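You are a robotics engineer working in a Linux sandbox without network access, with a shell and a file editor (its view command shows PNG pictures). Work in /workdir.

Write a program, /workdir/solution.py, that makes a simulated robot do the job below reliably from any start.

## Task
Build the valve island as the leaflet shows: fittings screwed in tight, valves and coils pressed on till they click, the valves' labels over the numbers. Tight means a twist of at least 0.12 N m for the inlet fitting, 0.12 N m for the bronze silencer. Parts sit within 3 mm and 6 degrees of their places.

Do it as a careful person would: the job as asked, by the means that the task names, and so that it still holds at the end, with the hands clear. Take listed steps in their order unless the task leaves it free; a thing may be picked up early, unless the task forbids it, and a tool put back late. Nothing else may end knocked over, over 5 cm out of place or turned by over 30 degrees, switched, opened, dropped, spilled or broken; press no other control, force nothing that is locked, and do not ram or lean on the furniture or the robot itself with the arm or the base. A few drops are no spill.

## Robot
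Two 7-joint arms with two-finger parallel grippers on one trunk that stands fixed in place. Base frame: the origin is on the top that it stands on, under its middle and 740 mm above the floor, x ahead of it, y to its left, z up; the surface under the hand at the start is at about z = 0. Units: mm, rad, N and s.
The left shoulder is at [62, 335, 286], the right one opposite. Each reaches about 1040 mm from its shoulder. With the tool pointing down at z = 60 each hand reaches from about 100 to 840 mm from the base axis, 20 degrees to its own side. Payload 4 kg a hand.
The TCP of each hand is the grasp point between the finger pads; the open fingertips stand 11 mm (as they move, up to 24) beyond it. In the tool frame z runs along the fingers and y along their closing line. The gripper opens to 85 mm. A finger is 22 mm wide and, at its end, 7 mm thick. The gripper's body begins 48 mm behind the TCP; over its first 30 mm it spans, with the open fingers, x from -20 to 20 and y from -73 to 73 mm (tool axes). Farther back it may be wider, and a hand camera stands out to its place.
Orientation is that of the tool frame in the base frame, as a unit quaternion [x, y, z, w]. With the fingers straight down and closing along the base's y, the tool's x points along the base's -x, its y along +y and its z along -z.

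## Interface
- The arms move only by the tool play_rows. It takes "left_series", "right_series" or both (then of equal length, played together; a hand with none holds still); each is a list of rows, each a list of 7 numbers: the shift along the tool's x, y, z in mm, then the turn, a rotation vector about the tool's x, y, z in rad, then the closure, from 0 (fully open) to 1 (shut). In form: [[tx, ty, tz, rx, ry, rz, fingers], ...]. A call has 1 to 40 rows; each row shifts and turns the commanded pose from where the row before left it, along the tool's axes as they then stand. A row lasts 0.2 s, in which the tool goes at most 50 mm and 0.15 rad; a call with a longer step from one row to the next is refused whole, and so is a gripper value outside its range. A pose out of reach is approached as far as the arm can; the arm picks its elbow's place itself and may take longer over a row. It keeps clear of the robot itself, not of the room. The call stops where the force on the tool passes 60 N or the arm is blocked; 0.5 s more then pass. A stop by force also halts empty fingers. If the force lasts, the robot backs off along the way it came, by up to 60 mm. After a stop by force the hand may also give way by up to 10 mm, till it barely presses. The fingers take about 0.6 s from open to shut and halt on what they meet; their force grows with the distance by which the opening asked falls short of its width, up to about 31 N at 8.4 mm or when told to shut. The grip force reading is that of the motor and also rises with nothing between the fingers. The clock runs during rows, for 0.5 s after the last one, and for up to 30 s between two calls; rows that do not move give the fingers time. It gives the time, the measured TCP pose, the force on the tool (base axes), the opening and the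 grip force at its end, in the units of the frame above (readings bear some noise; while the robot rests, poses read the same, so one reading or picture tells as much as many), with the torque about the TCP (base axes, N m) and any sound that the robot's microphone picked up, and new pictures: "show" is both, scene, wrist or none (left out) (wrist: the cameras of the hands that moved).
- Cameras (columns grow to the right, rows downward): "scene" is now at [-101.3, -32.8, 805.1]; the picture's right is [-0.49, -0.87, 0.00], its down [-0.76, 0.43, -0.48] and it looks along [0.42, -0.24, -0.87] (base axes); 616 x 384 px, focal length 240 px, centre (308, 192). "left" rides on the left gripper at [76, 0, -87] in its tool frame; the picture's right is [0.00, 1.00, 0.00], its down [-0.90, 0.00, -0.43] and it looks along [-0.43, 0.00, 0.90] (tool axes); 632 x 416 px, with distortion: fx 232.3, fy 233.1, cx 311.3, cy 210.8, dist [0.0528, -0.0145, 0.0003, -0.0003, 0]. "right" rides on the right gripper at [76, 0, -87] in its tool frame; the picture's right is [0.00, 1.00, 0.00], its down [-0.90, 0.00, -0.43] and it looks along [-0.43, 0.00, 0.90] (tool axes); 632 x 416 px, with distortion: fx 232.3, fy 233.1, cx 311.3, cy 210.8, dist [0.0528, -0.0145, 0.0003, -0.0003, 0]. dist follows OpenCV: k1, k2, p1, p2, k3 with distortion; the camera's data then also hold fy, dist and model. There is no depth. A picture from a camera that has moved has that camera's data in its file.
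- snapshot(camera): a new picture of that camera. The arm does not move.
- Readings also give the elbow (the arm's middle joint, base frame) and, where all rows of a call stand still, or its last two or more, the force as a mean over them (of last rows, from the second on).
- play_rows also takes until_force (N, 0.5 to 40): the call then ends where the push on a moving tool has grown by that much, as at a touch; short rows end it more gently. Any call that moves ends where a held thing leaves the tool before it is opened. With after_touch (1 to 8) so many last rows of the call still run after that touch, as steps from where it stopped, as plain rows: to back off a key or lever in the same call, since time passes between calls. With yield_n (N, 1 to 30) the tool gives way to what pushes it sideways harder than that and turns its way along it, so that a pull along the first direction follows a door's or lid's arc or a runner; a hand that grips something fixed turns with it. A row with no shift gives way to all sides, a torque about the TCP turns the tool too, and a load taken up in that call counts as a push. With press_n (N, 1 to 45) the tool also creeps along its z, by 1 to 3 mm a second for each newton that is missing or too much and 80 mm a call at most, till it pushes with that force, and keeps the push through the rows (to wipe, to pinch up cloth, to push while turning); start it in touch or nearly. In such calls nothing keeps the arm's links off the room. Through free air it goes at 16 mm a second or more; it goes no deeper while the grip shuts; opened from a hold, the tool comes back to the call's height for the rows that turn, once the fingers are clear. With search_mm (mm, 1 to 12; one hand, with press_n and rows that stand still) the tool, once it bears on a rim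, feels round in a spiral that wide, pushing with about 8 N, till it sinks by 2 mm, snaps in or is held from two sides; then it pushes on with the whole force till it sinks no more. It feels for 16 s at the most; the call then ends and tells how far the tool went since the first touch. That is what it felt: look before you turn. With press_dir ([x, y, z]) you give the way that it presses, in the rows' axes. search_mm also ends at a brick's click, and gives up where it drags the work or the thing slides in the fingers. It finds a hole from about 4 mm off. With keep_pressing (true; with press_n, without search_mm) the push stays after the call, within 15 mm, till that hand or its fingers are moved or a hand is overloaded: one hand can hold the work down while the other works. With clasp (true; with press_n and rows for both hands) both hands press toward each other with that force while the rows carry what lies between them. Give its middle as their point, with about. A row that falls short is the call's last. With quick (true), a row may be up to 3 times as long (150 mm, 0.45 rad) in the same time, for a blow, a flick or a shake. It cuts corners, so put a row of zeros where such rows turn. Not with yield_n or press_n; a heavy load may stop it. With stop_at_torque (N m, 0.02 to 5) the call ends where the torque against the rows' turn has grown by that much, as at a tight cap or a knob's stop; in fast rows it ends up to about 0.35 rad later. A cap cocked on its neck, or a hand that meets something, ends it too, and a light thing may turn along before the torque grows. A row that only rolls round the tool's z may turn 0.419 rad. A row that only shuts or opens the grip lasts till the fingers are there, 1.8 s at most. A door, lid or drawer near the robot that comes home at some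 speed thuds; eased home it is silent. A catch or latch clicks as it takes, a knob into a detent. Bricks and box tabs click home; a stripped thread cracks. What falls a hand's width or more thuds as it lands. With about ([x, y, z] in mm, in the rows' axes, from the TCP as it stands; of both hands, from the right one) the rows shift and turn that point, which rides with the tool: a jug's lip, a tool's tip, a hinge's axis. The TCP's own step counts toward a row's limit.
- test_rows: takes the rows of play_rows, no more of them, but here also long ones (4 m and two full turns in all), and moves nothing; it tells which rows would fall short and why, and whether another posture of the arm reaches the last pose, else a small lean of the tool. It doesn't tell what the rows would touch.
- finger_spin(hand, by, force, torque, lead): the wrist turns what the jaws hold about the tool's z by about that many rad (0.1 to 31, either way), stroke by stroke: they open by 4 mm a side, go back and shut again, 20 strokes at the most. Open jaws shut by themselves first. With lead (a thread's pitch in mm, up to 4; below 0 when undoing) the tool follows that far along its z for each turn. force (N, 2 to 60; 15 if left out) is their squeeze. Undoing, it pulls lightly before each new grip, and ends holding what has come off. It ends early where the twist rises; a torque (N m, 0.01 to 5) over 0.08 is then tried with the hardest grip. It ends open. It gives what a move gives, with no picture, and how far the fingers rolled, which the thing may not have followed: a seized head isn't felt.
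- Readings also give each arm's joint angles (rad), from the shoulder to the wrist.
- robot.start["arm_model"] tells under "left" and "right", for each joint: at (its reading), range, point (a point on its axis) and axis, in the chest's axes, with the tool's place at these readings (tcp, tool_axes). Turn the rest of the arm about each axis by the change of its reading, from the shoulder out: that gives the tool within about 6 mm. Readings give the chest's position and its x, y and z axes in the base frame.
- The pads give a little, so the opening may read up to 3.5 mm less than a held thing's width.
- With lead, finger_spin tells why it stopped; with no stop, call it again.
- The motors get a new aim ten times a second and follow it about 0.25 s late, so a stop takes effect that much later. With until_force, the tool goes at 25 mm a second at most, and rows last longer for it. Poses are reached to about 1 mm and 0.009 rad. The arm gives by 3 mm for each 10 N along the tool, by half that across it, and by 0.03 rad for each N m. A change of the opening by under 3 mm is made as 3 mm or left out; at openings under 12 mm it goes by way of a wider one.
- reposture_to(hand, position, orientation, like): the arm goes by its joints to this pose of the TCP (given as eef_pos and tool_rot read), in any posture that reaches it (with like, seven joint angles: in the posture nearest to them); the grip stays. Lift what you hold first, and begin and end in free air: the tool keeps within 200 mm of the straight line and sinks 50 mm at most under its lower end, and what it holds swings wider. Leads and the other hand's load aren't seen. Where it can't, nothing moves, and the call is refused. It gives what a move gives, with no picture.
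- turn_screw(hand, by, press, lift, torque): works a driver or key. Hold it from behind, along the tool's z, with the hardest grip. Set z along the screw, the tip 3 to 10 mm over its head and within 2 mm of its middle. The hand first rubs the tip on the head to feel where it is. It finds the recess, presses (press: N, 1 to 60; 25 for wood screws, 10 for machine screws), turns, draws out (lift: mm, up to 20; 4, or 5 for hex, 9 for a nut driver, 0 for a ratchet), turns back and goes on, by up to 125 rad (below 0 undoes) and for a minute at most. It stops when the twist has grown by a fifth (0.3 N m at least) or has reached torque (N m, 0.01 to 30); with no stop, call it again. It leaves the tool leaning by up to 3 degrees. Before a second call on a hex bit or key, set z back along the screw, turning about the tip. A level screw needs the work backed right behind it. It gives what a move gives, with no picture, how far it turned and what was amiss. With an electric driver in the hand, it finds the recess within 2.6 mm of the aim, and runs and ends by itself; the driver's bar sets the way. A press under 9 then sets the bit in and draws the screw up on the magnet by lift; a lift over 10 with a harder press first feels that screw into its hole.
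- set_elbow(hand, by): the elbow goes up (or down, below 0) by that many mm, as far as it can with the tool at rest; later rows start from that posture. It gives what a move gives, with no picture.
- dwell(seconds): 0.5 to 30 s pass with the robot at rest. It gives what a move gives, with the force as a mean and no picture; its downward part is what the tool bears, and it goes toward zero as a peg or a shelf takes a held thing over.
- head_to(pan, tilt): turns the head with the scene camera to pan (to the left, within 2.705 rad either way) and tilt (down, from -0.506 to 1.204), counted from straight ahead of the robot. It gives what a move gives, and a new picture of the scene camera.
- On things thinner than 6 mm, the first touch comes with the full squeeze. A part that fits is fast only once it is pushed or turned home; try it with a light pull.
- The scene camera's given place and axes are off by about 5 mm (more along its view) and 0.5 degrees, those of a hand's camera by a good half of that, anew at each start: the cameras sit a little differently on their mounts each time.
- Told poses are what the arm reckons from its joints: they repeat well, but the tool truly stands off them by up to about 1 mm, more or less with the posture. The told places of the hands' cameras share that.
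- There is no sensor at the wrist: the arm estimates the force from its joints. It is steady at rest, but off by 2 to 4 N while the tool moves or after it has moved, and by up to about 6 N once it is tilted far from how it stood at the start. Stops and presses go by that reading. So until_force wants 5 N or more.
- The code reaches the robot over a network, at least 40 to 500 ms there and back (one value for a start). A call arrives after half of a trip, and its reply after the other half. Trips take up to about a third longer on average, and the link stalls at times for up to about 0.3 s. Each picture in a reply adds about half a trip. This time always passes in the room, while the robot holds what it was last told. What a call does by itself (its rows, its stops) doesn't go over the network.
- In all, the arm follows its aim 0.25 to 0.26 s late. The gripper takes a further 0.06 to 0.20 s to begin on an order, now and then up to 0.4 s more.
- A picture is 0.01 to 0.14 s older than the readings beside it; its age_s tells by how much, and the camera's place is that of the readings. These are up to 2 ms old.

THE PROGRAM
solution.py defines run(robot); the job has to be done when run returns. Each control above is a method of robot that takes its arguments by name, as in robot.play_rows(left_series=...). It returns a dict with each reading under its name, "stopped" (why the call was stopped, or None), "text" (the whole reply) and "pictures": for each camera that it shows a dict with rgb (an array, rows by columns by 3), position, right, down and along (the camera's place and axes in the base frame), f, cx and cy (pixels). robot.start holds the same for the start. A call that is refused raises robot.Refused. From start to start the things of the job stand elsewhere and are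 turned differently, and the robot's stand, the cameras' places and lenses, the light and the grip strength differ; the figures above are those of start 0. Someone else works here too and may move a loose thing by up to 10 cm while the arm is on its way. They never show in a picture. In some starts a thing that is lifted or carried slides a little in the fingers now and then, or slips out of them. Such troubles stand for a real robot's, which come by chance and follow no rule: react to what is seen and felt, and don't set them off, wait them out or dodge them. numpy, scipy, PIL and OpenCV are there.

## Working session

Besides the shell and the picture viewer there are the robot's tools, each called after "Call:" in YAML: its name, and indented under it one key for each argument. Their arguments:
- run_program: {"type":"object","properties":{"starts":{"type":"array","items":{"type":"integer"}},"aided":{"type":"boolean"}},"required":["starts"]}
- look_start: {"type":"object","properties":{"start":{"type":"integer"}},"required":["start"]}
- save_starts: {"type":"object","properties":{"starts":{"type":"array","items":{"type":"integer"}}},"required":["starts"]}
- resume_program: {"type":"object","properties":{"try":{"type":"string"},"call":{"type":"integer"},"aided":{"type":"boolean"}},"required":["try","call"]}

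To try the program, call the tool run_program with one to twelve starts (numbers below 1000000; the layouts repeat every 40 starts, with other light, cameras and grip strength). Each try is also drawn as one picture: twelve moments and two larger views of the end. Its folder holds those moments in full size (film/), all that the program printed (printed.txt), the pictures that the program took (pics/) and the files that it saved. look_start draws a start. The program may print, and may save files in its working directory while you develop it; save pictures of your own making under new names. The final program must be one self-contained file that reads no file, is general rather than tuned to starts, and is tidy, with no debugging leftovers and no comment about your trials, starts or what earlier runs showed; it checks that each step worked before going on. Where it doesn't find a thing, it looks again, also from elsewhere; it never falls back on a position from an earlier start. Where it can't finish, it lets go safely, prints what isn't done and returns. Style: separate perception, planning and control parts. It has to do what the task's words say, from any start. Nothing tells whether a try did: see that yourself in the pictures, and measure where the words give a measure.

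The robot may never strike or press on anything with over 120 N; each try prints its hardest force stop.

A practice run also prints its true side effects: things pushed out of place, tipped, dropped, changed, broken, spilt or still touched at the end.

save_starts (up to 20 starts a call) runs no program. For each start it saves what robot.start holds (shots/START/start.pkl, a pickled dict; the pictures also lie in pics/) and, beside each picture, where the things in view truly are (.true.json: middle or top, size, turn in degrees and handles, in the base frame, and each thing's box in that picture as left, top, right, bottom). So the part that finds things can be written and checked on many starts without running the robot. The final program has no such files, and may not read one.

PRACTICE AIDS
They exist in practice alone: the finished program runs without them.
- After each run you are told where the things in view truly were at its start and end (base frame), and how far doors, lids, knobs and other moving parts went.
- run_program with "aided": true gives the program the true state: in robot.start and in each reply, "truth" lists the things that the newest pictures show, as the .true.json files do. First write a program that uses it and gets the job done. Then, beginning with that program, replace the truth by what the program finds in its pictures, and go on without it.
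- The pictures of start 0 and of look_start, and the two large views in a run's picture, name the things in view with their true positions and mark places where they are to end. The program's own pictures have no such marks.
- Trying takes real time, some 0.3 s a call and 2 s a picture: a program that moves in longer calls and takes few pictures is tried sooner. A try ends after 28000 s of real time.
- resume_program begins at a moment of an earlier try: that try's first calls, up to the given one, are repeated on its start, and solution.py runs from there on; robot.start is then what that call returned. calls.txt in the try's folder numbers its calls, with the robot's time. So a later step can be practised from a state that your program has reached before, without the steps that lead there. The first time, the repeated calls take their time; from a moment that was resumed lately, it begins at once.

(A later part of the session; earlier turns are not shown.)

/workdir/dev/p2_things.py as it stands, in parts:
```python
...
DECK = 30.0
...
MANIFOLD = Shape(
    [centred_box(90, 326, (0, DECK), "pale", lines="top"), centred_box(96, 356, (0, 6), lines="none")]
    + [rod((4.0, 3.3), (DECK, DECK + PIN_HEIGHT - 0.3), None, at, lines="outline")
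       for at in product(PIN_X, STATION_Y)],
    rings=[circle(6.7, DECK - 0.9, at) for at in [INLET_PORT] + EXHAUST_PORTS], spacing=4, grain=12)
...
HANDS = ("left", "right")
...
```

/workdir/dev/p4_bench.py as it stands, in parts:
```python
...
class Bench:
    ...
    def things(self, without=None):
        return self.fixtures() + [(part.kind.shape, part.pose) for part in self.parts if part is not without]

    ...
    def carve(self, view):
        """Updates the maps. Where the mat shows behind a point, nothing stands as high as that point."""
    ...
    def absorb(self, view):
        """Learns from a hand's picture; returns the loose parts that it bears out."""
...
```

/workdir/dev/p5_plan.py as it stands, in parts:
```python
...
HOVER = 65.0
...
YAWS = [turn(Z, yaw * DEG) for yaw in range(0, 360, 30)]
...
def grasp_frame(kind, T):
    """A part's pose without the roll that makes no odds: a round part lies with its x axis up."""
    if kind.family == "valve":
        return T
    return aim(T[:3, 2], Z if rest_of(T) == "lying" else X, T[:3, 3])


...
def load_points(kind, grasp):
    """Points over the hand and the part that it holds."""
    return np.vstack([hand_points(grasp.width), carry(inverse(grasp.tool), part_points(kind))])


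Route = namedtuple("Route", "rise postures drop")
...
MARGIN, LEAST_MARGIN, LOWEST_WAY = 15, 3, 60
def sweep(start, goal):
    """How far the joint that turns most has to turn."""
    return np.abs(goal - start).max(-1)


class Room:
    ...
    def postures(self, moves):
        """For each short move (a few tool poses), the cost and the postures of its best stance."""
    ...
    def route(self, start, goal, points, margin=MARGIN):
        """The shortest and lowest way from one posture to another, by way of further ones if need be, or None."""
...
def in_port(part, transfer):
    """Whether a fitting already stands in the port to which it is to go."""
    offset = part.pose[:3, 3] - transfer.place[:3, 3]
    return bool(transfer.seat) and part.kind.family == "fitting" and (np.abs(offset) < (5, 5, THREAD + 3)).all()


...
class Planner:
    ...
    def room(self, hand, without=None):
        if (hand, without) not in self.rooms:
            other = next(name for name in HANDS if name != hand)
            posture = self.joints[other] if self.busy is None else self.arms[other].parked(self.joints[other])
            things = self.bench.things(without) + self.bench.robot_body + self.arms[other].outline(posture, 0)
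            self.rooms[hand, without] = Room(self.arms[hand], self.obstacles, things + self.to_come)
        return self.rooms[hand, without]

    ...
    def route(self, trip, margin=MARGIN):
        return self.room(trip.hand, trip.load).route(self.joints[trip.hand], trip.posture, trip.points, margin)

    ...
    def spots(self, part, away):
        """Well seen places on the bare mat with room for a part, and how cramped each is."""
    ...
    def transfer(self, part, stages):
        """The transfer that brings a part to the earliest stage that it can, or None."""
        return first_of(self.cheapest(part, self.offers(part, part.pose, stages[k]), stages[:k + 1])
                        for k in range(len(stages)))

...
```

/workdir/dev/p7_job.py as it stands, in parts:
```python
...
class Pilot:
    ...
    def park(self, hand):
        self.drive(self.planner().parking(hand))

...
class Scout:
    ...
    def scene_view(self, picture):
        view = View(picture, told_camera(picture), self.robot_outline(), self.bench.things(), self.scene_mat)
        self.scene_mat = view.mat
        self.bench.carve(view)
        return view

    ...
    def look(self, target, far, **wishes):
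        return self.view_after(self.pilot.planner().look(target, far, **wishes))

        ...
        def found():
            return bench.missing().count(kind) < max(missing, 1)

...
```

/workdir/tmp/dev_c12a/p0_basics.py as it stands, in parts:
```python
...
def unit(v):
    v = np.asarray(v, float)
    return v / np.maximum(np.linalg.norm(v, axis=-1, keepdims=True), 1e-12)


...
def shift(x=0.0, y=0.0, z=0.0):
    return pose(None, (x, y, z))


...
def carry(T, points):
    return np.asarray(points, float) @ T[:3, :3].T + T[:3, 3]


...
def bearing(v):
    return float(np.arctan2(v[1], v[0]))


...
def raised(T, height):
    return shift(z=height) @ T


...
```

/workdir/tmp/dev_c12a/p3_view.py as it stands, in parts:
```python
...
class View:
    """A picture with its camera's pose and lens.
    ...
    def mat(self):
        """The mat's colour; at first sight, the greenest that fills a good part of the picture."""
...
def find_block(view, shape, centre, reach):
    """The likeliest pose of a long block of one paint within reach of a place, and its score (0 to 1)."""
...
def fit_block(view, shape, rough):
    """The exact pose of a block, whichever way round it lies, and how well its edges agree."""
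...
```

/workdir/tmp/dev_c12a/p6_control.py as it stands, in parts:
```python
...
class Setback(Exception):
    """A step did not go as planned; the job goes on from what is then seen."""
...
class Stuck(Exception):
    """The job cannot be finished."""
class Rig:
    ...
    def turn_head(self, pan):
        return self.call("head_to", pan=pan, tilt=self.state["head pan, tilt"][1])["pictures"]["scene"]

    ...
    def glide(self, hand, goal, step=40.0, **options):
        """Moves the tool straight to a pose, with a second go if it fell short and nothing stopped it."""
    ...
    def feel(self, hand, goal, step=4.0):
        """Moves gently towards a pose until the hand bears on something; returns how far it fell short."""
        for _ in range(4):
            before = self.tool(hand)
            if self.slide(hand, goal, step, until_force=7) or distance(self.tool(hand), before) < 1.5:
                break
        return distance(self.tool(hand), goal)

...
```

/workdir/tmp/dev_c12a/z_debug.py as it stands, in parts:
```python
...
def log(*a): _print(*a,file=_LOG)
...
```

View /workdir/tmp/o.png

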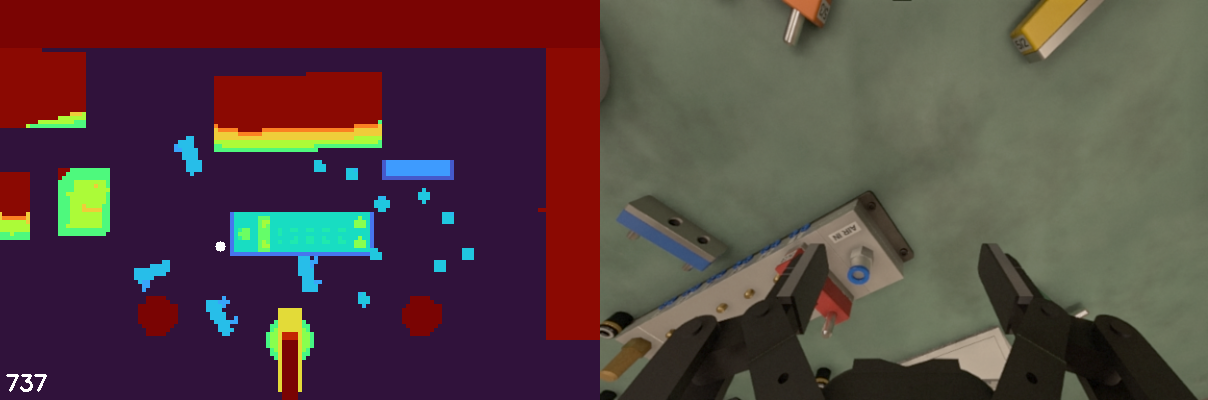

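```bash
cd /workdir; export OMP_NUM_THREADS=1; python3 - <<'E'
import sys; sys.path.insert(0,'tmp'); from sub import sub
sub('p5','''Route = namedtuple("Route", "rise postures drop")
"""Straight up by rise, from posture to posture by the joints, and straight down by drop."""
''','''Route = namedtuple("Route", "rise postures drop detour")
"""Straight up by rise, from posture to posture by the joints, and straight down by drop.

detour is how much more that costs than a low and direct way would.
"""
''')
sub('p5','''                return Route(heights[way[0]], postures[way], heights[way[-1]])''','''                return Route(heights[way[0]], postures[way], heights[way[-1]],
                             max(totals[way[-1]] - sweep(start, goal) - LEG_TOLL, 0))''')
sub('p5','''costs = sweep(postures[:, None], postures) + 0.5 + tolls[:, None] + tolls''','''costs = sweep(postures[:, None], postures) + LEG_TOLL + tolls[:, None] + tolls''')
sub('p5','''MARGIN, LEAST_MARGIN, LOWEST_WAY = 15, 3, 60
''','''MARGIN, LEAST_MARGIN, LOWEST_WAY = 15, 3, 60
LEG_TOLL = 0.5
''')
sub('p5','''            frame = grasp_frame(part.kind, place)
            if len(stages) > 1 and any(np.allclose(frame, other) for other in tried):''','''            if any(other.cost <= cost for other in found) or len(found) > 3 * (len(stages) < 3) or len(tried) > 24:
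                break
            frame = grasp_frame(part.kind, place)
            if len(stages) > 1 and any(np.allclose(frame, other) for other in tried):''')
sub('p5','''            if np.isfinite(cost) and self.room(hand, part).route(here[2], there[2], load_points(part.kind, grasp)):
                found.append(transfer._replace(cost=cost))
            if len(found) > 3 * (len(stages) == 2) or len(tried) > 24:
                break
''','''            route = np.isfinite(cost) and self.room(hand, part).route(here[2], there[2], load_points(part.kind, grasp))
            if route:
                found.append(transfer._replace(cost=cost + 0.4 * route.detour))
''')
sub('p5','''        """Poses on free spots, each with a toll for being cramped and far from a goal."""
        return [(shift(*spot) @ yaw @ resting, cramped + 0.002 * np.linalg.norm(spot - goal[:3, 3]))
                for (spot, cramped), yaw, resting in product(self.spots(part, away), YAWS, rests)]
''','''        """Poses on free spots, each with a toll for being cramped and for the way there and on to a goal."""
        ends = np.array([part.middle, goal[:3, 3]])
        return [(shift(*spot) @ yaw @ resting, cramped + 0.002 * np.linalg.norm(ends - spot, axis=1).sum())
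                for (spot, cramped), yaw, resting in product(self.spots(part, away), YAWS, rests)]
''')
sub('p6','''        rise, postures, drop = route
''','''        rise, postures, drop, _ = route
''')
sub('p3','''    @cached_property
    def colours(self):''','''    @property
    def is_dazzled(self):
        """Whether the picture is so bright that the mat cannot be told from white things."""
        return self.mat[2] > np.log(185)

    @cached_property
    def colours(self):''')
sub('p7','''        self.scene_mat = view.mat
        self.bench.carve(view)
        return view
''','''        self.scene_mat = view.mat
        if not view.is_dazzled:
            self.bench.carve(view)
        return view
''')
sub('p7','''    def find_manifold(self):
        """Clears the head's view, finds the manifold roughly from there and exactly from a hand."""
        bench = self.bench
        self.scene_view(self.rig.state["pictures"]["scene"])
        for hand in HANDS:
            self.pilot.park(hand)
        self.pilot.busy = "right"
        for pan in (self.rig.state["head pan, tilt"][0], 0.0, 0.6, -0.6):
            rough, score = find_block(self.scene_view(self.rig.turn_head(pan)), MANIFOLD, (300, 0), 550)
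            if score < 0.4:
                continue
            bench.manifold, target, sides = rough, carry(rough, DECK * Z), []
            self.scene_view(self.rig.turn_head(bearing(target + 300 * X)))
            for _ in range(3):
                view = self.look(target, 250, shun=sides)
                sides.append(unit(view.eye - target))
                fitted, support = fit_block(view, MANIFOLD, find_block(view, MANIFOLD, target, 30)[0])
                if support > 0.45:
                    bench.manifold = fitted
                    return bench.absorb(view)
            bench.manifold = None
        raise Setback("the manifold was not found")
''','''    def overviews(self):
        """Pictures of the bench from afar: from the head as it turns, then from a hand held high."""
        for pan in (self.rig.state["head pan, tilt"][0], 0.0, 0.6, -0.6):
            view = self.scene_view(self.rig.turn_head(pan))
            if not view.is_dazzled:
                yield view
        for y in (0, -300, 300):
            with suppress(Setback):
                view = self.look(300 * X + y * Y, 450)
                self.bench.carve(view)
                yield view

    def close_in(self, rough):
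        """Looks from up to three sides at what seems to be the manifold; returns whether it is."""
        bench, target, sides = self.bench, carry(rough, DECK * Z), []
        bench.manifold = rough
        self.scene_view(self.rig.turn_head(bearing(target + 300 * X)))
        for _ in range(3):
            with suppress(Setback):
                view = self.look(target, 250, shun=sides)
                sides.append(unit(view.eye - target))
                fitted, support = fit_block(view, MANIFOLD, find_block(view, MANIFOLD, target, 30)[0])
                if support > 0.45:
                    bench.manifold = fitted
                    bench.absorb(view)
                    return True
        bench.manifold = None
        return False

    def find_manifold(self):
        """Clears the head's view, and finds the manifold roughly from afar and exactly from near by."""
        self.scene_view(self.rig.state["pictures"]["scene"])
        for hand in HANDS:
            self.pilot.park(hand)
        self.pilot.busy = "right"
        for view in self.overviews():
            rough, score = find_block(view, MANIFOLD, (300, 0), 550)
            if score > 0.4 and self.close_in(rough):
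                return
        raise Stuck("the manifold was not found")
''')
E
sed -i 's/rough, score = find_block(view, MANIFOLD, (300, 0), 550)/rough, score = find_block(view, MANIFOLD, (300, 0), 550)/' dev/p7_job.py; awk 'length>120{print FILENAME": "FNR}' dev/p*.py; (time python3 tmp/c13.py new) > tmp/c13_new.out 2>&1 &
sed -n 205,232p runs/041_start200/log.txt | cut -c1-230
```

```text
  175 780 fing r [ 239.9 -473.1   65.9] w 34.0 F [0.9, -0.8, -1.9] {'torque': 0.2} {'fingers rolled': 4.573, 'strokes': 8} -3.023
  176 782 fing r [ 240.2 -473.4   66.2] w 18.5 F [0.7, -1.1, -1.4] {'torque': 0.2} the wrist has no room to roll {'fingers rolled': 0.0, 'strokes': 0} -3.023
  177 784 play r [ 240.2 -473.4   66.2] w 30.0 F [0.6, -0.9, -1.4]
  178 786 play r [ 238.7 -475.9  131. ] w 30.0 F [2.5, 2.4, -2.2]
  179 view r [ 299.2 -440.1  221.4] cpu 69
>> Setback: the silencer is not tight yet
  180 view r [ 299.2 -440.1  221.4] cpu 70
TAKE silencer [ 240.1 -473.6   22. ] z[0.0, 0.0, 1.0] x60 right tool [ 241.2 -474.2   57.7] z[-0.05, 0.03, -1.0] x150 w 23 16 -> seat [ 239.2 -473.    22. ] label inf cpu 71
  182 790 play r [ 238.6 -475.9  130.8] w 39.2 F [2.5, 2.2, -2.0]
  183 795 repo r [ 244.4 -476.1  122.3] w 39.2 F [0.8, 1.9, -3.4]
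  184 view r [ 186.  -437.8  213. ] cpu 71
  185 797 play r [ 242.  -474.3  104.7] w 39.2 F [1.4, 0.9, -1.6]
  186 801 play r [ 240.2 -473.4   57.4] w 39.2 F [0.5, -0.4, -1.2] {'until_force': 7}
  187 802 play r [ 240.5 -473.2   57.3] w 22.6 F [1.3, 1.0, -1.2]
  188 804 play r [ 239.  -471.9   85.3] w 16.6 F [-1.8, 1.9, 0.0] stopped in row 4 (right hand): the force on the tool passed its limit at 60 N (the readings are from after the stop); the commande
>> Setback: the right hand fell short: stopped in row 4 (right hand): the force on the tool passed its limit at 60 N (the readings are from after the stop); the commanded pose is now the measured one
  189 805 play r [ 239.6 -472.1   90.4] w 0.0 F [0.0, 1.4, 8.2] {'until_force': 25} stopped in row 3 (right hand): the force on the tool changed by as much as was asked; the commanded pose now lies on the row's lin
    forget silencer [ 238.4 -471.9   68.7]
  190 807 play r [ 239.6 -472.2   90.3] w 15.9 F [-0.1, 0.0, -1.5]
  191 808 play r [ 241.4 -472.2  137.6] w 15.9 F [0.3, 0.5, -0.9]
  192 view r [ 184.  -432.6  228.4] cpu 72
SEARCH silencer
  194 815 repo r [ 321.  -487.9  211.4] w 15.9 F [-0.5, 0.5, -2.3]
  195 816 play r [ 320.9 -487.8  211.2] w 84.7 F [-0.5, 0.6, -2.3]
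  196 view r [ 254.7 -522.6  297.9] cpu 73
  197 819 repo r [ 240.4 -457.4  211.9] w 84.7 F [1.1, -2.3, -1.3]
  198 view r [ 174.1 -492.2  298.6] cpu 74
  199 822 repo r [ 220.4 -508.3  211.5] w 84.7 F [0.5, -0.1, -0.5]
```

```bash
cd /workdir; sed -n 160,205p runs/041_start200/log.txt | cut -c1-200; echo ...; sed -n 233,275p runs/041_start200/log.txt | cut -c1-200
```

```text
>> The silencer 1 is fitted.
TAKE silencer [ 323.  -350.1   13.9] z[0.61, -0.78, -0.12] x38 right tool [ 344.2 -377.    32. ] z[-0.33, 0.42, -0.85] x-52 w 23 7 -> upright [ 428.7 -562.5    4. ] label inf cpu 62
  139 541 repo r [ 365.5 -404.5  127. ] w 30.3 F [0.3, 0.4, -1.2]
  140 542 play r [ 365.1 -404.    86.7] w 30.3 F [1.8, -0.2, -1.2]
  141 view r [ 429.6 -492.3  120.6] cpu 62
  142 545 play r [ 359.4 -395.6   72.3] w 30.3 F [0.2, -0.7, -1.6]
  143 549 play r [ 342.7 -375.6   32.1] w 30.3 F [1.6, -0.5, -2.8] {'until_force': 7}
  144 550 play r [ 342.9 -375.8   32.3] w 21.5 F [1.7, -0.6, -2.7]
  145 552 play r [ 343.  -377.1   97.5] w 21.5 F [0.7, -1.6, -1.9]
  REFUSED right reposture_to was refused: it found no way there; nothing moved [343.0, -377.1, 97.5] [-0.43, 0.64, -0.01, 1.92, -0.25, 1.11, -0.27] [418.0, -582.0, 140.0] [-1.39, 1.02, -0.41, 1.51, -0
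  146 558 repo r [ 396.5 -444.7  103.3] w 21.5 F [1.7, 0.3, 0.3]
  147 562 repo r [ 417.9 -581.8  140.3] w 21.5 F [3.3, -0.2, -0.7]
  148 564 play r [ 417.6 -581.9  100.2] w 21.5 F [2.1, -1.1, -0.3]
  149 view r [ 397.7 -625.   204.4] cpu 64
    in hand [-0.1 -0.1 -0.4] tip 0 paint 0.74 edge 0.42 share 1.00
    place off [ 0.9 -0.6  0. ]
PUT silencer [ 429.6 -563.1    4. ] z[0.0, 0.0, 1.0] x-118 tool [ 419.3 -582.5   35.1] z[0.43, 0.8, -0.42] x62 None
  150 566 play r [ 419.7 -582.1   87.3] w 21.5 F [1.3, 0.4, 0.0]
  151 568 play r [ 419.1 -581.7   56.3] w 21.5 F [1.1, 0.3, -0.2]
  152 570 play r [ 419.3 -582.5   35.3] w 21.5 F [1.0, -1.1, 5.0] {'until_force': 7}
  153 571 play r [ 419.3 -582.5   35.2] w 30.0 F [1.9, -1.0, 0.5]
  154 573 play r [ 391.3 -634.8   61.2] w 30.0 F [3.0, -0.1, -0.4]
  155 view r [ 372.8 -678.1  165.6] cpu 65
TAKE silencer [ 429.7 -563.4    4. ] z[0.0, 0.0, 1.0] x-88 right tool [ 430.3 -564.5   39.7] z[-0.03, 0.05, -1.0] x120 w 23 16 -> seat [ 239.2 -473.    22. ] label inf cpu 66
  157 576 play r [ 391.5 -634.5   61.1] w 39.2 F [3.0, -0.1, -0.4]
  158 578 play r [ 391.2 -635.2  151.4] w 39.2 F [0.6, -0.7, -0.7]
  159 582 repo r [ 432.1 -567.8  104.6] w 39.2 F [0.8, 1.9, -2.1]
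  160 view r [ 400.2 -505.2  195. ] cpu 67
  161 584 play r [ 431.9 -566.    87. ] w 39.2 F [1.1, 0.3, -2.3]
  162 587 play r [ 431.5 -564.    39.2] w 39.2 F [3.0, 1.3, -0.5] {'until_force': 7}
  163 588 play r [ 431.5 -564.    39.3] w 22.6 F [3.2, 1.2, -0.5]
  164 590 play r [ 430.8 -564.3  104.7] w 22.6 F [-0.3, -0.9, -1.5]
  165 592 repo r [ 239.  -474.2  122.8] w 22.6 F [0.2, -0.4, -0.5]
  166 view r [ 243.1 -404.3  213.4] cpu 67
    in hand [-0.   0.2 -0.1] tip -0 paint 0.83 edge 0.36 share 1.00
    place off [ 0.7 -0.1  0. ]
PUT silencer [ 239.9 -473.1   22. ] z[0.0, 0.0, 1.0] x-30 tool [ 239.8 -474.2   57.2] z[-0.0, 0.05, -1.0] x90 silencer 2
  167 596 play r [ 239.2 -474.5  110.1] w 22.6 F [-1.6, 0.4, -0.3]
  168 597 play r [ 239.9 -474.2   79.5] w 22.6 F [1.1, 1.1, -0.4]
  169 599 play r [ 239.9 -474.5   63.3] w 22.6 F [1.0, 1.4, -1.7] {'until_force': 7} stopped in row 6 (right hand): the force on the tool changed by as much as was asked; the commanded pose now lies o
  170 600 play r [ 239.7 -474.3   62. ] w 22.6 F [1.5, 1.5, -0.5] {'until_force': 7} stopped in row 3 (right hand): the force on the tool changed by as much as was asked; the commanded pose now lies o
  171 602 play r [ 239.6 -474.3   62. ] w 30.3 F [1.2, 1.8, -1.2]
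  172 602 play r [ 239.6 -474.3   61.9] w 30.3 F [1.2, 1.7, -1.2]
  173 668 fing r [ 240.3 -474.2   60.1] w 34.4 F [1.4, 1.3, -2.5] {'torque': 0.2} {'fingers rolled': 17.977, 'strokes': 6} -2.011
  174 715 fing r [ 241.3 -472.8   61.7] w 22.9 F [2.4, -0.1, -0.5] {'torque': 0.2} the arm has no room for the strokes {'fingers rolled': 2.182, 'strokes': 7} -3.065
  175 780 fing r [ 239.9 -473.1   65.9] w 34.0 F [0.9, -0.8, -1.9] {'torque': 0.2} {'fingers rolled': 4.573, 'strokes': 8} -3.023
...
  200 view r [ 154.2 -543.1  298.2] cpu 75
  201 825 repo r [ 278.2 -406.3  169.6] w 84.7 F [2.1, 0.4, -2.4]
  202 view r [ 211.9 -440.3  256.5] cpu 75
  203 833 repo r [ 278.3 -438.1  167.4] w 84.7 F [0.9, -0.4, -1.7]
  204 view r [ 325.  -526.5  223.2] cpu 76
    FALLEN silencer [ 264.1 -414.9   45. ] []
  205 852 repo r [ 288.3 -258.6  167.8] w 84.7 F [2.5, 1.1, -0.7]
  206 view r [ 372.6 -312.   224. ] cpu 92
  207 857 repo r [ 277.2 -221.3  167.5] w 84.7 F [0.6, 0.5, -2.0]
  208 view r [ 330.4 -136.8  223.5] cpu 93
    FALLEN silencer [ 264.  -244.9   45. ] []
  209 877 play r [ 277.9 -221.3  257.8] w 84.7 F [0.5, 1.8, -2.8]
  210 881 repo r [ 429.1 -601.8  288.2] w 84.7 F [0.5, 1.2, -2.7]
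  211 884 play r [ 428.5 -600.9  128.3] w 84.7 F [-1.3, 1.2, -2.0]
  212 view r [ 425.3 -675.7  215. ] cpu 111
  213 889 repo r [ 401.3 -617.3  126.7] w 84.7 F [0.8, 2.9, 0.4]
  214 view r [ 301.7 -613.8  183. ] cpu 112
    FALLEN silencer [ 428.8 -617.5    4. ] []
  215 893 repo r [  79.9 -772.3  212. ] w 84.7 F [1.3, 1.2, -3.2]
  216 view r [  16.8 -732.2  298.7] cpu 114
  217 896 play r [  80.5 -771.8  302.5] w 84.7 F [0.8, -0.6, -0.7]
  218 900 repo r [ 512.2 -332.5  336.7] w 84.7 F [0.5, 0.2, -2.7]
  219 905 repo r [ 89.9 125.4 371.4] w 84.7 F [1.8, 0.1, -2.1]
  220 908 play r [ 90.4 124.8 211.2] w 84.7 F [0.4, 2.3, -1.0]
  221 view r [164.9 121.4 298.1] cpu 114
  222 912 repo r [ 329.8 -140.1  180. ] w 84.7 F [1.7, -1.1, -1.2]
  223 916 repo r [  14.6 -166.5  379.4] w 84.7 F [1.2, 0.9, -1.3]
  224 920 repo r [ -99.  -235.   171.8] w 84.7 F [0.5, -0.1, -1.6]
  225 view r [-193.4 -176.6  200. ] cpu 116
  226 924 repo r [  15.4 -165.7  379.6] w 84.7 F [1.6, 0.2, -3.3]
  227 928 repo r [ 329.9 -140.1  180. ] w 84.7 F [0.0, 1.1, -0.9]
  228 932 repo r [628.5 -80.8 197.3] w 84.7 F [-0.4, 2.2, -0.5]
  229 view r [581.8   7.4 253.4] cpu 117
  230 935 play r [627.4 -80.9 357.8] w 84.7 F [2.0, 0.1, -3.4]
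  231 939 repo r [ 355.2 -535.3  359.5] w 84.7 F [0.1, 0.6, -1.7]
  232 942 repo r [ 289.6 -852.8  210.9] w 84.7 F [2.5, 0.6, -1.2]
  233 view r [ 355.9 -818.6  297.8] cpu 118
  234 945 repo r [ 355.5 -535.   360.4] w 84.7 F [0.8, -1.3, -2.5]
  235 948 repo r [ 595.7 -276.   340.9] w 84.7 F [0.7, -0.2, -1.8]
  236 951 repo r [522.6 149.7 251.5] w 84.7 F [1.9, -0.3, -1.6]
  237 952 play r [523.  149.3 212.4] w 84.7 F [1.6, 0.8, -1.5]
  238 view r [489.1 215.9 299.2] cpu 118
  239 958 repo r [ 249.  -248.1  197.7] w 84.7 F [0.2, 1.8, -3.2]
```

```bash
cd /workdir; grep -n "no room" runs/0[2-4]*/log.txt | cut -c1-220; echo; grep -n "found \[('silencer\|TAKE silencer\|fing r\|>> " runs/041_start200/log.txt | sed -n 14,34p | cut -c1-220
```

```text
runs/028_start71/log.txt:261:  210 843 fing r [ 239.8 -173.5   57.5] w 22.8 F [-0.7, 0.9, 1.2] {'torque': 0.2} the arm has no room for the strokes {'fingers rolled': 0.035, 'strokes': 5} -2.978
runs/028_start71/log.txt:262:  211 877 fing r [ 239.8 -173.4   57.5] w 22.8 F [-0.9, 1.0, 1.1] {'torque': 0.2} the arm has no room for the strokes {'fingers rolled': 0.035, 'strokes': 5} -2.979
runs/041_start147/log.txt:223:  193 715 fing r [ 240.  -173.4   60.3] w 22.8 F [0.4, 0.7, 0.5] {'torque': 0.2} the arm has no room for the strokes {'fingers rolled': 0.559, 'strokes': 6} -2.967
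runs/041_start200/log.txt:204:  174 715 fing r [ 241.3 -472.8   61.7] w 22.9 F [2.4, -0.1, -0.5] {'torque': 0.2} the arm has no room for the strokes {'fingers rolled': 2.182, 'strokes': 7} -3.065
runs/041_start200/log.txt:206:  176 782 fing r [ 240.2 -473.4   66.2] w 18.5 F [0.7, -1.1, -1.4] {'torque': 0.2} the wrist has no room to roll {'fingers rolled': 0.0, 'strokes': 0} -3.023

203:  173 668 fing r [ 240.3 -474.2   60.1] w 34.4 F [1.4, 1.3, -2.5] {'torque': 0.2} {'fingers rolled': 17.977, 'strokes': 6} -2.011
204:  174 715 fing r [ 241.3 -472.8   61.7] w 22.9 F [2.4, -0.1, -0.5] {'torque': 0.2} the arm has no room for the strokes {'fingers rolled': 2.182, 'strokes': 7} -3.065
205:  175 780 fing r [ 239.9 -473.1   65.9] w 34.0 F [0.9, -0.8, -1.9] {'torque': 0.2} {'fingers rolled': 4.573, 'strokes': 8} -3.023
206:  176 782 fing r [ 240.2 -473.4   66.2] w 18.5 F [0.7, -1.1, -1.4] {'torque': 0.2} the wrist has no room to roll {'fingers rolled': 0.0, 'strokes': 0} -3.023
210:>> Setback: the silencer is not tight yet
212:TAKE silencer [ 240.1 -473.6   22. ] z[0.0, 0.0, 1.0] x60 right tool [ 241.2 -474.2   57.7] z[-0.05, 0.03, -1.0] x150 w 23 16 -> seat [ 239.2 -473.    22. ] label inf cpu 71
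220:>> Setback: the right hand fell short: stopped in row 4 (right hand): the force on the tool passed its limit at 60 N (the readings are from after the stop); the commanded pose is now the measured one
442:    found [('silencer', 'l', [182.0, -521.0], 0.3)] doubted []
444:TAKE silencer [ 162.6 -530.7   13.9] z[0.88, 0.47, -0.12] x156 right tool [ 190.5 -515.8   27.8] z[-0.47, -0.25, -0.85] x-152 w 23 16 -> lying [ 207.8 -614.9   13.9] label inf cpu 169
451:>> Setback: the silencer is not where it was
581:    found [('silencer', 'l', [163.0, -510.0], 0.31)] doubted []
583:TAKE silencer [ 145.4 -522.    13.9] z[0.82, 0.56, -0.12] x133 right tool [ 182.1 -496.9   29.4] z[-0.44, -0.3, -0.85] x34 w 17 16 -> upright [ 428.7 -562.5    4. ] label inf cpu 242
590:>> Setback: the silencer is not where it was
607:    found [('silencer', 'l', [180.0, -522.0], 0.31)] doubted []
609:TAKE silencer [ 161.2 -532.7   13.9] z[0.87, 0.47, -0.12] x158 right tool [ 169.2 -528.4   30.1] z[0.41, 0.22, -0.88] x-151 w 23 16 -> lying [ 207.8 -614.9   13.9] label inf cpu 251
615:>> Setback: the silencer is not where it was
630:TAKE silencer [ 238.7 -469.5   21.4] z[0.04, -0.12, 0.99] x168 right tool [ 241.2 -473.1   56.8] z[-0.08, 0.09, -0.99] x30 w 23 16 -> seat [ 239.2 -473.    22. ] label inf cpu 268
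639:  578 1837 fing r [ 240.8 -473.2   56. ] w 34.4 F [1.0, 1.4, -1.6] {'torque': 0.2} the twist at the wrist rose to the torque asked for {'fingers rolled': 0.035, 'strokes': 2} 1.227
645:>> The silencer 2 is fitted.
693:>> The red valve at station 1 is fitted.
740:>> The white valve at station 2 is fitted.
```

```bash
cd /workdir; grep -c "fing " runs/0[2-4]*/log.txt | awk -F: '{s+=$2} END{print s}'; for r in runs/0[2-4]*start{40,80,120,160,200,0}; do [ -f $r/log.txt ] && { echo $r; grep "fing " $r/log.txt | cut -c1-200; }; done
```

```text
526
runs/026_start80
  67 213 fing r [ 264.6 -186.5   57.3] w 34.3 F [-2.8, 0.3, 0.4] {'torque': 0.2} {'fingers rolled': 17.977, 'strokes': 6} -2.222
  68 253 fing r [ 264.4 -186.7   56. ] w 34.3 F [0.7, 0.5, -1.8] {'torque': 0.2} the twist at the wrist rose to the torque asked for {'fingers rolled': 6.493, 'strokes': 4} -2.112
  110 393 fing r [ 290.3 -472.7   57.1] w 34.3 F [-0.8, -2.0, -0.2] {'torque': 0.2} {'fingers rolled': 17.977, 'strokes': 6} -2.169
  111 442 fing r [ 289.6 -472.9   55.3] w 34.3 F [-1.2, -0.9, -1.3] {'torque': 0.2} the twist at the wrist rose to the torque asked for {'fingers rolled': 7.208, 'strokes': 5} -0.565
runs/027_start120
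  66 254 fing r [ 266.1 -186.7   59. ] w 34.6 F [0.4, 0.1, 0.2] {'torque': 0.2} {'fingers rolled': 17.977, 'strokes': 6} -2.396
  67 303 fing r [ 265.7 -186.9   57.6] w 34.6 F [-0.7, 0.5, -0.2] {'torque': 0.2} the twist at the wrist rose to the torque asked for {'fingers rolled': 6.999, 'strokes': 5} -0.756
  107 457 fing r [ 290.9 -473.8   58.2] w 34.6 F [-1.3, 0.7, 2.8] {'torque': 0.2} {'fingers rolled': 17.977, 'strokes': 6} -2.185
  108 506 fing r [ 290.4 -473.2   57.5] w 34.6 F [-0.8, 1.2, 1.4] {'torque': 0.2} the twist at the wrist rose to the torque asked for {'fingers rolled': 6.999, 'strokes': 5} -0.445
  166 700 fing r [ 241.3 -474.2   61.2] w 34.6 F [0.1, 1.2, 0.8] {'torque': 0.2} {'fingers rolled': 17.977, 'strokes': 6} -2.115
  167 742 fing r [ 241.5 -474.2   60.7] w 34.6 F [0.5, 0.8, -0.8] {'torque': 0.2} the twist at the wrist rose to the torque asked for {'fingers rolled': 6.667, 'strokes': 4} -1.969
runs/028_start160
  149 427 fing r [ 264.8 -186.6   59. ] w 34.3 F [-2.0, 0.6, -1.3] {'torque': 0.2} {'fingers rolled': 15.533, 'strokes': 6} -2.95
  150 489 fing r [ 265.2 -187.    55.8] w 34.3 F [-1.5, 0.2, -2.6] {'torque': 0.2} the twist at the wrist rose to the torque asked for {'fingers rolled': 9.442, 'strokes': 6} -0.77
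  238 720 fing r [ 290.4 -472.8   54.9] w 34.3 F [0.4, -0.2, -2.2] {'torque': 0.2} {'fingers rolled': 17.977, 'strokes': 6} -2.613
  239 774 fing r [ 289.9 -473.2   54.4] w 34.3 F [-0.8, 0.5, -1.6] {'torque': 0.2} the twist at the wrist rose to the torque asked for {'fingers rolled': 6.859, 'strokes': 5} -0.761
  343 1023 fing r [ 240.3 -473.8   59.7] w 34.3 F [-1.1, -0.5, -1.9] {'torque': 0.2} {'fingers rolled': 17.977, 'strokes': 6} -2.0
  344 1064 fing r [ 239.8 -473.8   59.3] w 34.3 F [-1.2, -0.7, -1.2] {'torque': 0.2} the twist at the wrist rose to the torque asked for {'fingers rolled': 6.667, 'strokes': 4} -1.829
runs/041_start200
  65 243 fing r [ 264.8 -187.    58.7] w 34.4 F [1.0, 1.7, -2.1] {'torque': 0.2} {'fingers rolled': 17.977, 'strokes': 6} -2.417
  66 292 fing r [ 264.8 -187.    56.8] w 34.4 F [0.8, -0.1, -0.8] {'torque': 0.2} the twist at the wrist rose to the torque asked for {'fingers rolled': 6.999, 'strokes': 5} -0.833
  131 487 fing r [ 290.1 -473.1   59.5] w 34.4 F [2.4, 0.4, -0.6] {'torque': 0.2} {'fingers rolled': 17.977, 'strokes': 6} -1.363
  132 528 fing r [ 289.5 -473.5   58. ] w 34.4 F [1.1, 0.5, -1.1] {'torque': 0.2} the twist at the wrist rose to the torque asked for {'fingers rolled': 6.912, 'strokes': 5} -1.232
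  173 668 fing r [ 240.3 -474.2   60.1] w 34.4 F [1.4, 1.3, -2.5] {'torque': 0.2} {'fingers rolled': 17.977, 'strokes': 6} -2.011
  174 715 fing r [ 241.3 -472.8   61.7] w 22.9 F [2.4, -0.1, -0.5] {'torque': 0.2} the arm has no room for the strokes {'fingers rolled': 2.182, 'strokes': 7} -3.065
  175 780 fing r [ 239.9 -473.1   65.9] w 34.0 F [0.9, -0.8, -1.9] {'torque': 0.2} {'fingers rolled': 4.573, 'strokes': 8} -3.023
  176 782 fing r [ 240.2 -473.4   66.2] w 18.5 F [0.7, -1.1, -1.4] {'torque': 0.2} the wrist has no room to roll {'fingers rolled': 0.0, 'strokes': 0} -3.023
  578 1837 fing r [ 240.8 -473.2   56. ] w 34.4 F [1.0, 1.4, -1.6] {'torque': 0.2} the twist at the wrist rose to the torque asked for {'fingers rolled': 0.035, 'strokes': 2} 1.227
```

```bash
cd /workdir; grep -h "fing " runs/0[2-4]*/log.txt | sed -E "s/.*\{'torque': [0-9.]+\} ?//; s/\{'fingers.*//" | sort | uniq -c; sed -n 222,250p runs/041_start147/log.txt | cut -c1-200;  sed -n 259,275p runs/028_start71/log.txt | cut -c1-200
```

```text
    261 
      4 the arm has no room for the strokes 
      1 the grip shut on nothing 
      3 the jaws are shut, and hold nothing 
    256 the twist at the wrist rose to the torque asked for 
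      1 the wrist has no room to roll 
  192 672 fing r [ 240.2 -173.1   58.9] w 34.4 F [-0.7, 0.6, 0.3] {'torque': 0.2} {'fingers rolled': 15.533, 'strokes': 6} -3.014
  193 715 fing r [ 240.  -173.4   60.3] w 22.8 F [0.4, 0.7, 0.5] {'torque': 0.2} the arm has no room for the strokes {'fingers rolled': 0.559, 'strokes': 6} -2.967
  194 716 play r [ 240.  -173.4   60.3] w 30.4 F [0.3, 0.7, 0.3]
  195 717 play r [ 239.8 -174.1  125.3] w 30.4 F [0.2, 1.1, 0.5]
  196 view r [ 190.5 -111.   216. ] cpu 74
>> Setback: the silencer is not tight yet
  197 view r [ 190.6 -110.9  216. ] cpu 75
TAKE silencer [ 241.8 -174.    22. ] z[0.0, 0.0, 1.0] x123 left tool [ 241.8 -174.    57.2] z[0.0, 0.0, -1.0] x-150 w 23 16 -> seat [ 242.2 -174.4   22. ] label inf cpu 76
  199 721 play l [-128.5  600.7  359.9] w 39.2 F [-0.1, 0.6, 1.3]
  200 728 repo r [ 356.5 -535.3  360.3] w 30.4 F [-0.9, 1.6, 0.5]
  201 732 repo r [-127.9 -601.   360. ] w 30.4 F [0.6, 0.6, 0.9]
  202 735 repo l [155.3 703.1 370.3] w 39.2 F [0.3, -2.1, -0.4]
  203 738 repo l [451.9 525.8 374.1] w 39.2 F [-0.6, 0.7, 1.6]
  204 741 repo l [512.8 145.4 371.5] w 39.2 F [-0.4, -0.8, -0.4]
  205 744 repo l [ 241.3 -173.7  362.5] w 39.2 F [-0.3, 0.5, -0.2]
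  206 746 play l [ 241.9 -174.1  122.4] w 39.2 F [0.0, 0.2, -0.1]
  207 view l [ 175.  -213.4  209.1] cpu 77
  208 748 play l [ 241.6 -172.2  104.6] w 39.2 F [-0.2, -0.2, 0.4]
  209 751 play l [ 241.1 -172.4   57.1] w 39.2 F [0.6, -0.4, 0.2] {'until_force': 7}
  210 752 play l [ 240.9 -172.    57. ] w 22.4 F [-0.6, 1.5, 1.7]
  211 753 play l [ 241.8 -172.3   57.1] w 30.4 F [0.0, 1.4, 0.6]
  212 754 play l [ 241.8 -172.2   57.1] w 30.4 F [0.2, 1.3, 0.6]
  213 806 fing l [ 240.2 -172.6   55.4] w 34.4 F [1.2, -0.8, 0.0] {'torque': 0.2} the twist at the wrist rose to the torque asked for {'fingers rolled': 8.604, 'strokes': 6} 0.817
  214 807 play l [ 240.2 -172.6   55.4] w 22.4 F [1.1, -0.8, 0.1]
  215 808 play l [ 240.1 -172.7   55.4] w 22.8 F [-0.7, -1.2, 1.1]
  216 809 play l [ 240.2 -172.7   55.4] w 30.4 F [-0.2, -0.6, 0.4]
  217 810 play l [ 241.4 -173.1  120.9] w 30.4 F [0.6, 0.1, 0.2]
  218 view l [ 187.4 -228.8  207.6] cpu 78
>> The silencer 2 is fitted.
  208 745 fing r [ 240.1 -173.3   58.7] w 34.4 F [-0.8, 0.6, 0.5] {'torque': 0.2} {'fingers rolled': 15.533, 'strokes': 6} -3.03
  209 809 fing r [ 239.8 -173.5   57.4] w 34.4 F [-0.7, 0.8, 0.9] {'torque': 0.2} {'fingers rolled': 6.301, 'strokes': 7} -2.978
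  210 843 fing r [ 239.8 -173.5   57.5] w 22.8 F [-0.7, 0.9, 1.2] {'torque': 0.2} the arm has no room for the strokes {'fingers rolled': 0.035, 'strokes': 5} -2.978
  211 877 fing r [ 239.8 -173.4   57.5] w 22.8 F [-0.9, 1.0, 1.1] {'torque': 0.2} the arm has no room for the strokes {'fingers rolled': 0.035, 'strokes': 5} -2.979
  212 879 play r [ 239.8 -173.4   57.5] w 30.4 F [-1.0, 1.0, 0.9]
  213 880 play r [ 239.9 -174.1  122.1] w 30.4 F [-1.2, 1.0, 0.2]
  214 view r [ 168.1 -151.8  210.4] cpu 87
TAKE silencer [ 240.5 -173.9   22. ] z[0.0, 0.0, 1.0] x161 left tool [ 240.5 -173.9   57.2] z[0.0, 0.0, -1.0] x0 w 23 16 -> seat [ 241. -173.   22.] label inf cpu 89
  216 884 play l [-128.   600.8  359.5] w 38.8 F [0.8, -0.8, -0.3]
  217 890 repo r [ 329.  -139.6  180.3] w 30.4 F [-1.1, 1.0, -0.3]
  218 894 repo r [ 328.7 -595.9  343.3] w 30.4 F [-0.8, 2.7, 1.8]
  219 898 repo r [-128.5 -601.2  519.8] w 30.4 F [0.1, 0.8, 0.9]
  220 901 play r [-128.1 -600.8  359.2] w 30.4 F [-0.4, 1.8, 2.1]
  221 904 repo l [155.9 702.9 370.7] w 38.8 F [0.2, -0.9, -0.6]
  222 906 repo l [452.7 524.3 374.4] w 38.8 F [0.9, 0.5, -0.6]
  223 909 repo l [511.8 143.7 371.4] w 38.8 F [1.1, -0.2, 0.4]
  224 912 repo l [ 239.7 -174.3  362.4] w 38.8 F [0.9, -0.1, -0.5]
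```

```bash
cd /workdir; export OMP_NUM_THREADS=1; python3 - <<'E'
import sys; sys.path.insert(0,'tmp'); from sub import sub
sub('p6','''            rolled, is_tight = abs(reply.get("fingers rolled", 0)), "torque asked for" in (reply["stopped"] or "")
            turned += rolled
            if is_tight or rolled < 1 or turned > abs(angle) - 1:
                return turned, is_tight
''','''            rolled = abs(reply.get("fingers rolled", 0))
            turned += rolled
            if reply["stopped"] or rolled < 1 or turned > abs(angle) - 1:
                return turned, "torque asked for" in (reply["stopped"] or "")
''')
sub('p7','''    def lift(self, part):
        self.bench.lift(part)
        self.rig.glide(part.hand, raised(self.rig.aims[part.hand], HOVER), 20)
''','''    def is_caught(self, part):
        """Whether the held part withstands a light pull."""
        return self.rig.feel(part.hand, raised(self.rig.aims[part.hand], 12)) > 4

    def lift(self, part):
        self.bench.lift(part)
        self.rig.glide(part.hand, raised(self.rig.aims[part.hand], HOVER), 5, until_force=20)
''')
sub('p7','''            if in_port(part, transfer) and part.failures.total() % 3 < 2:''','''            if in_port(part, transfer) and (part.failures.total() % 3 < 2 or self.fitter.is_caught(part)):''')
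E
sleep 420; cat tmp/c13_new.out
```

```text
(no output)
```

```bash
cd /workdir; for i in $(seq 56); do [ -s tmp/c13_new.out ] && break; sleep 10; done; cat tmp/c13_new.out
```

```text
40 layouts 1224 carries; z>260: 39, z>330: 24 mean z 154 len 319 sweep 1.39 off-mat metres 5.5 cpu 34 worst delivery 6.6
{'STUCK': 3, 'NOROUTE': 0, 'NODELIVERY': 0, 'NOPARK': 0, 'tight': 9, '*': 83, 'clear': 0}

real	11m42.667s
user	22m21.084s
sys	0m27.701s
```

```bash
cd /workdir; grep -h "STUCK\|tight" tmp/c13_base.txt | cut -c1-260; echo; grep -h "STUCK\|tight" tmp/c13_new.txt | cut -c1-260
```

```text
204 cpu 54 way 111 tight i:Rl55*Lr25R s:Rl17*w44Rr42R s:Lr32L r:Lu25L30 w:Lu45R b:Ru25R15 y:Rl12Ru25R15 g:Ll25w26Lu45L15 o:Ll*w26Lu25L15 c:L15 c:R c:R15 c:R c:R15 c:L15 c:Lu15*L15 c:L c:L15
166 cpu 30 way 74 i:Rr55R s:Rr32R s:Rr32R r:STUCK[197.0, 444.0, 10.0] w:Rl45w26Lu25L15 b:Lu25L y:Lu25L g:Lu45L o:Lu45*L c:L15 c:L15 c:L15 c:L15 c:L15 c:L c:L c:L15 c:L15
98 cpu 35 way 86 i:RlLr35R tight s:Rr32*R s:Rr32R r:Ru45R15 w:STUCK[214.0, 478.0, 10.0] b:Rlw26Ru25*R y:Ru35R15 g:Rl25w26Lu25R o:Rl25w26Ru25R c:R15 c:R c:R c:R c:R15 c:L15 c:R c:R15 c:R30
103 cpu 35 way 95 i:Rr35R s:Rl7Rr32*R s:Ll7Lr32L r:Ru35R w:STUCK[159.0, 434.0, 10.0] b:Rlw26Ru35R y:Lu25L15 g:Ll25w26Lu35L15 o:Rlw26Ru35R c:Ru15*R c:R c:R15 c:R15 c:R15 c:R30 c:R15 c:R c:R15
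105 cpu 41 way 96 tight i:Rl35Ru25*R s:Rl28*Rr62R3 s:Ru32L r:Lu35L w:Ll25w26Ru25R b:Rl25w26Ru25R y:Rlw26Ru25R15 g:Lu25L o:Lu25L15 c:Lu15*L c:L c:L c:L c:L15 c:L30 c:L15 c:R15 c:R15
146 cpu 43 way 98 i:Rr45R s:Rr42R tight s:Lr52*L r:Llw26Lu25L15 w:Ll*w26Lu25L15 b:Ru35R15 y:Ll45w26Ru25*R15 g:Lu25*L o:Lu45L c:L15 c:R c:R15 c:R15 c:R15 c:R30 c:L c:L15 c:L15
111 cpu 33 way 104 i:Lr45R s:Rr42R s:Ll7w17Lr42R r:Ru55R w:Ru25R b:Ru35R tight y:RlRu25*R g:Ru25*R15 o:Ru25R15 c:R15 c:R c:R c:L15 c:L c:L30 c:L c:L c:R15

123 cpu 45 way 99 i:Rr25R s:Rl28Lr32L s:Lr42L r:Lu45L15 w:Ll25w26Ru25R b:Rl25w26Ru35R tight y:Rl25w26Ru25*R15 g:Rl25w26Ru45R15 o:Rl25w26Ru35R15 c:R c:R c:R c:R c:R15 c:R c:R c:R30 c:R15
166 cpu 29 way 73 i:Rr55R s:Rr32R s:Rr32R r:STUCK[197.0, 444.0, 10.0] w:Llw26Ru35L15 b:Lu25L y:Lu25L15 g:Lu45L o:Lu45*L15 c:L15 c:L15 c:L15 c:L c:L c:L c:L c:L15 c:L15
88 cpu 26 way 92 i:Rr25R s:Rl5w12Rr32R s:Lr32L r:Lu45L15 tight w:Rl25w26Ru35*R b:Ru35R y:Lu25L g:Lu25*L o:Lu25L c:L15 c:R c:R c:R c:R15 c:R15 c:R15 c:R15 c:R30
8009 cpu 35 way 98 i:RlRr25*R s:Rr32R3 s:Ru32L r:Lu25*L15 w:Lu35*L b:Lu25L15 y:Llw26Lu25L tight g:Rlw26Ru25*R15 o:Lu65*L c:L c:L c:L15 c:L c:L15 c:R30 c:R15 c:R15 c:R15
176 cpu 40 way 94 i:Rr45R s:Rr62R s:Rl7Ru32L r:Lu25L w:Lu45L15 b:Ll45w26Lu35L15 y:Lu35L15 tight g:Ll25w26Ru25*R15 o:Rl25w26Ru25*L c:L c:L c:L c:L c:L c:L15 c:L15 c:R15 c:R30
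98 cpu 36 way 87 i:RlLr45R tight s:Rr32*R s:Rr32R r:Ru45R15 w:STUCK[214.0, 478.0, 10.0] b:Rlw26Ru25R y:Ru35R15 g:Rl25w26Lu25L o:Ll25w26Ru35R15 c:R c:R c:R15 c:R c:R15 c:L15 c:R c:R15 c:R30
141 cpu 35 way 93 i:Rr45R s:Ru32L s:Lu62*L r:Ru35R tight w:Rlw26Ru25*R b:Ru45R15 y:Ru45R15 g:Ll25*w26Lu45L15 o:Ru35R15 c:Lu*L c:L c:L c:L c:L c:L30 c:L c:L c:R15
103 cpu 40 way 95 i:Rr35R s:Rl7Rr32*R s:Ll7Lr32L r:Ru35R w:STUCK[159.0, 434.0, 10.0] b:Rlw26Ru35R y:Lu25L15 g:Ll25w26Lu25L15 o:Rlw26Ru35R c:Ru15*R c:R c:R15 c:R15 c:R15 c:R30 c:R15 c:R c:R15
105 cpu 34 way 95 tight i:Rl35Ru25*R s:Rl28*Rr42R3 s:Ru52L r:Lu35L w:Ll25w26Ru25R b:Rl25w26Ru25R y:Rlw26Ru25R15 g:Lu25L15 o:Lu25L c:Lu15*L c:L c:L c:L c:L15 c:L30 c:L15 c:R15 c:R15
146 cpu 32 way 106 i:Rr45R s:Rr42R tight s:Lr52*L r:Llw26Lu45L15 w:Ll*w26Lu45L15 b:Ru45R15 y:Ll25*w26Lu55L15 g:Llw26Lu45L o:Lu45L c:L15 c:R c:R15 c:R15 c:R15 c:R30 c:L c:L15 c:L15
111 cpu 28 way 104 i:Ru45R s:Rr42R s:Ll7w17Lr42R r:Ru55R w:Ru35R b:Ru35R tight y:RlRu25*R g:Ru25*R o:Ru35R15 c:R15 c:R c:R c:L15 c:L c:L30 c:L c:L c:R15
```

```bash
cd /workdir; cat >> dev/z_debug.py <<'E'
if _START//1000==5: View.is_dazzled=property(lambda v: v.size[0]==616)
E
./build.sh debug; awk 'length>120{print FILENAME": "FNR}' dev/p*.py; cp -r dev tmp/dev_c13a
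```

```text
(no output)
```

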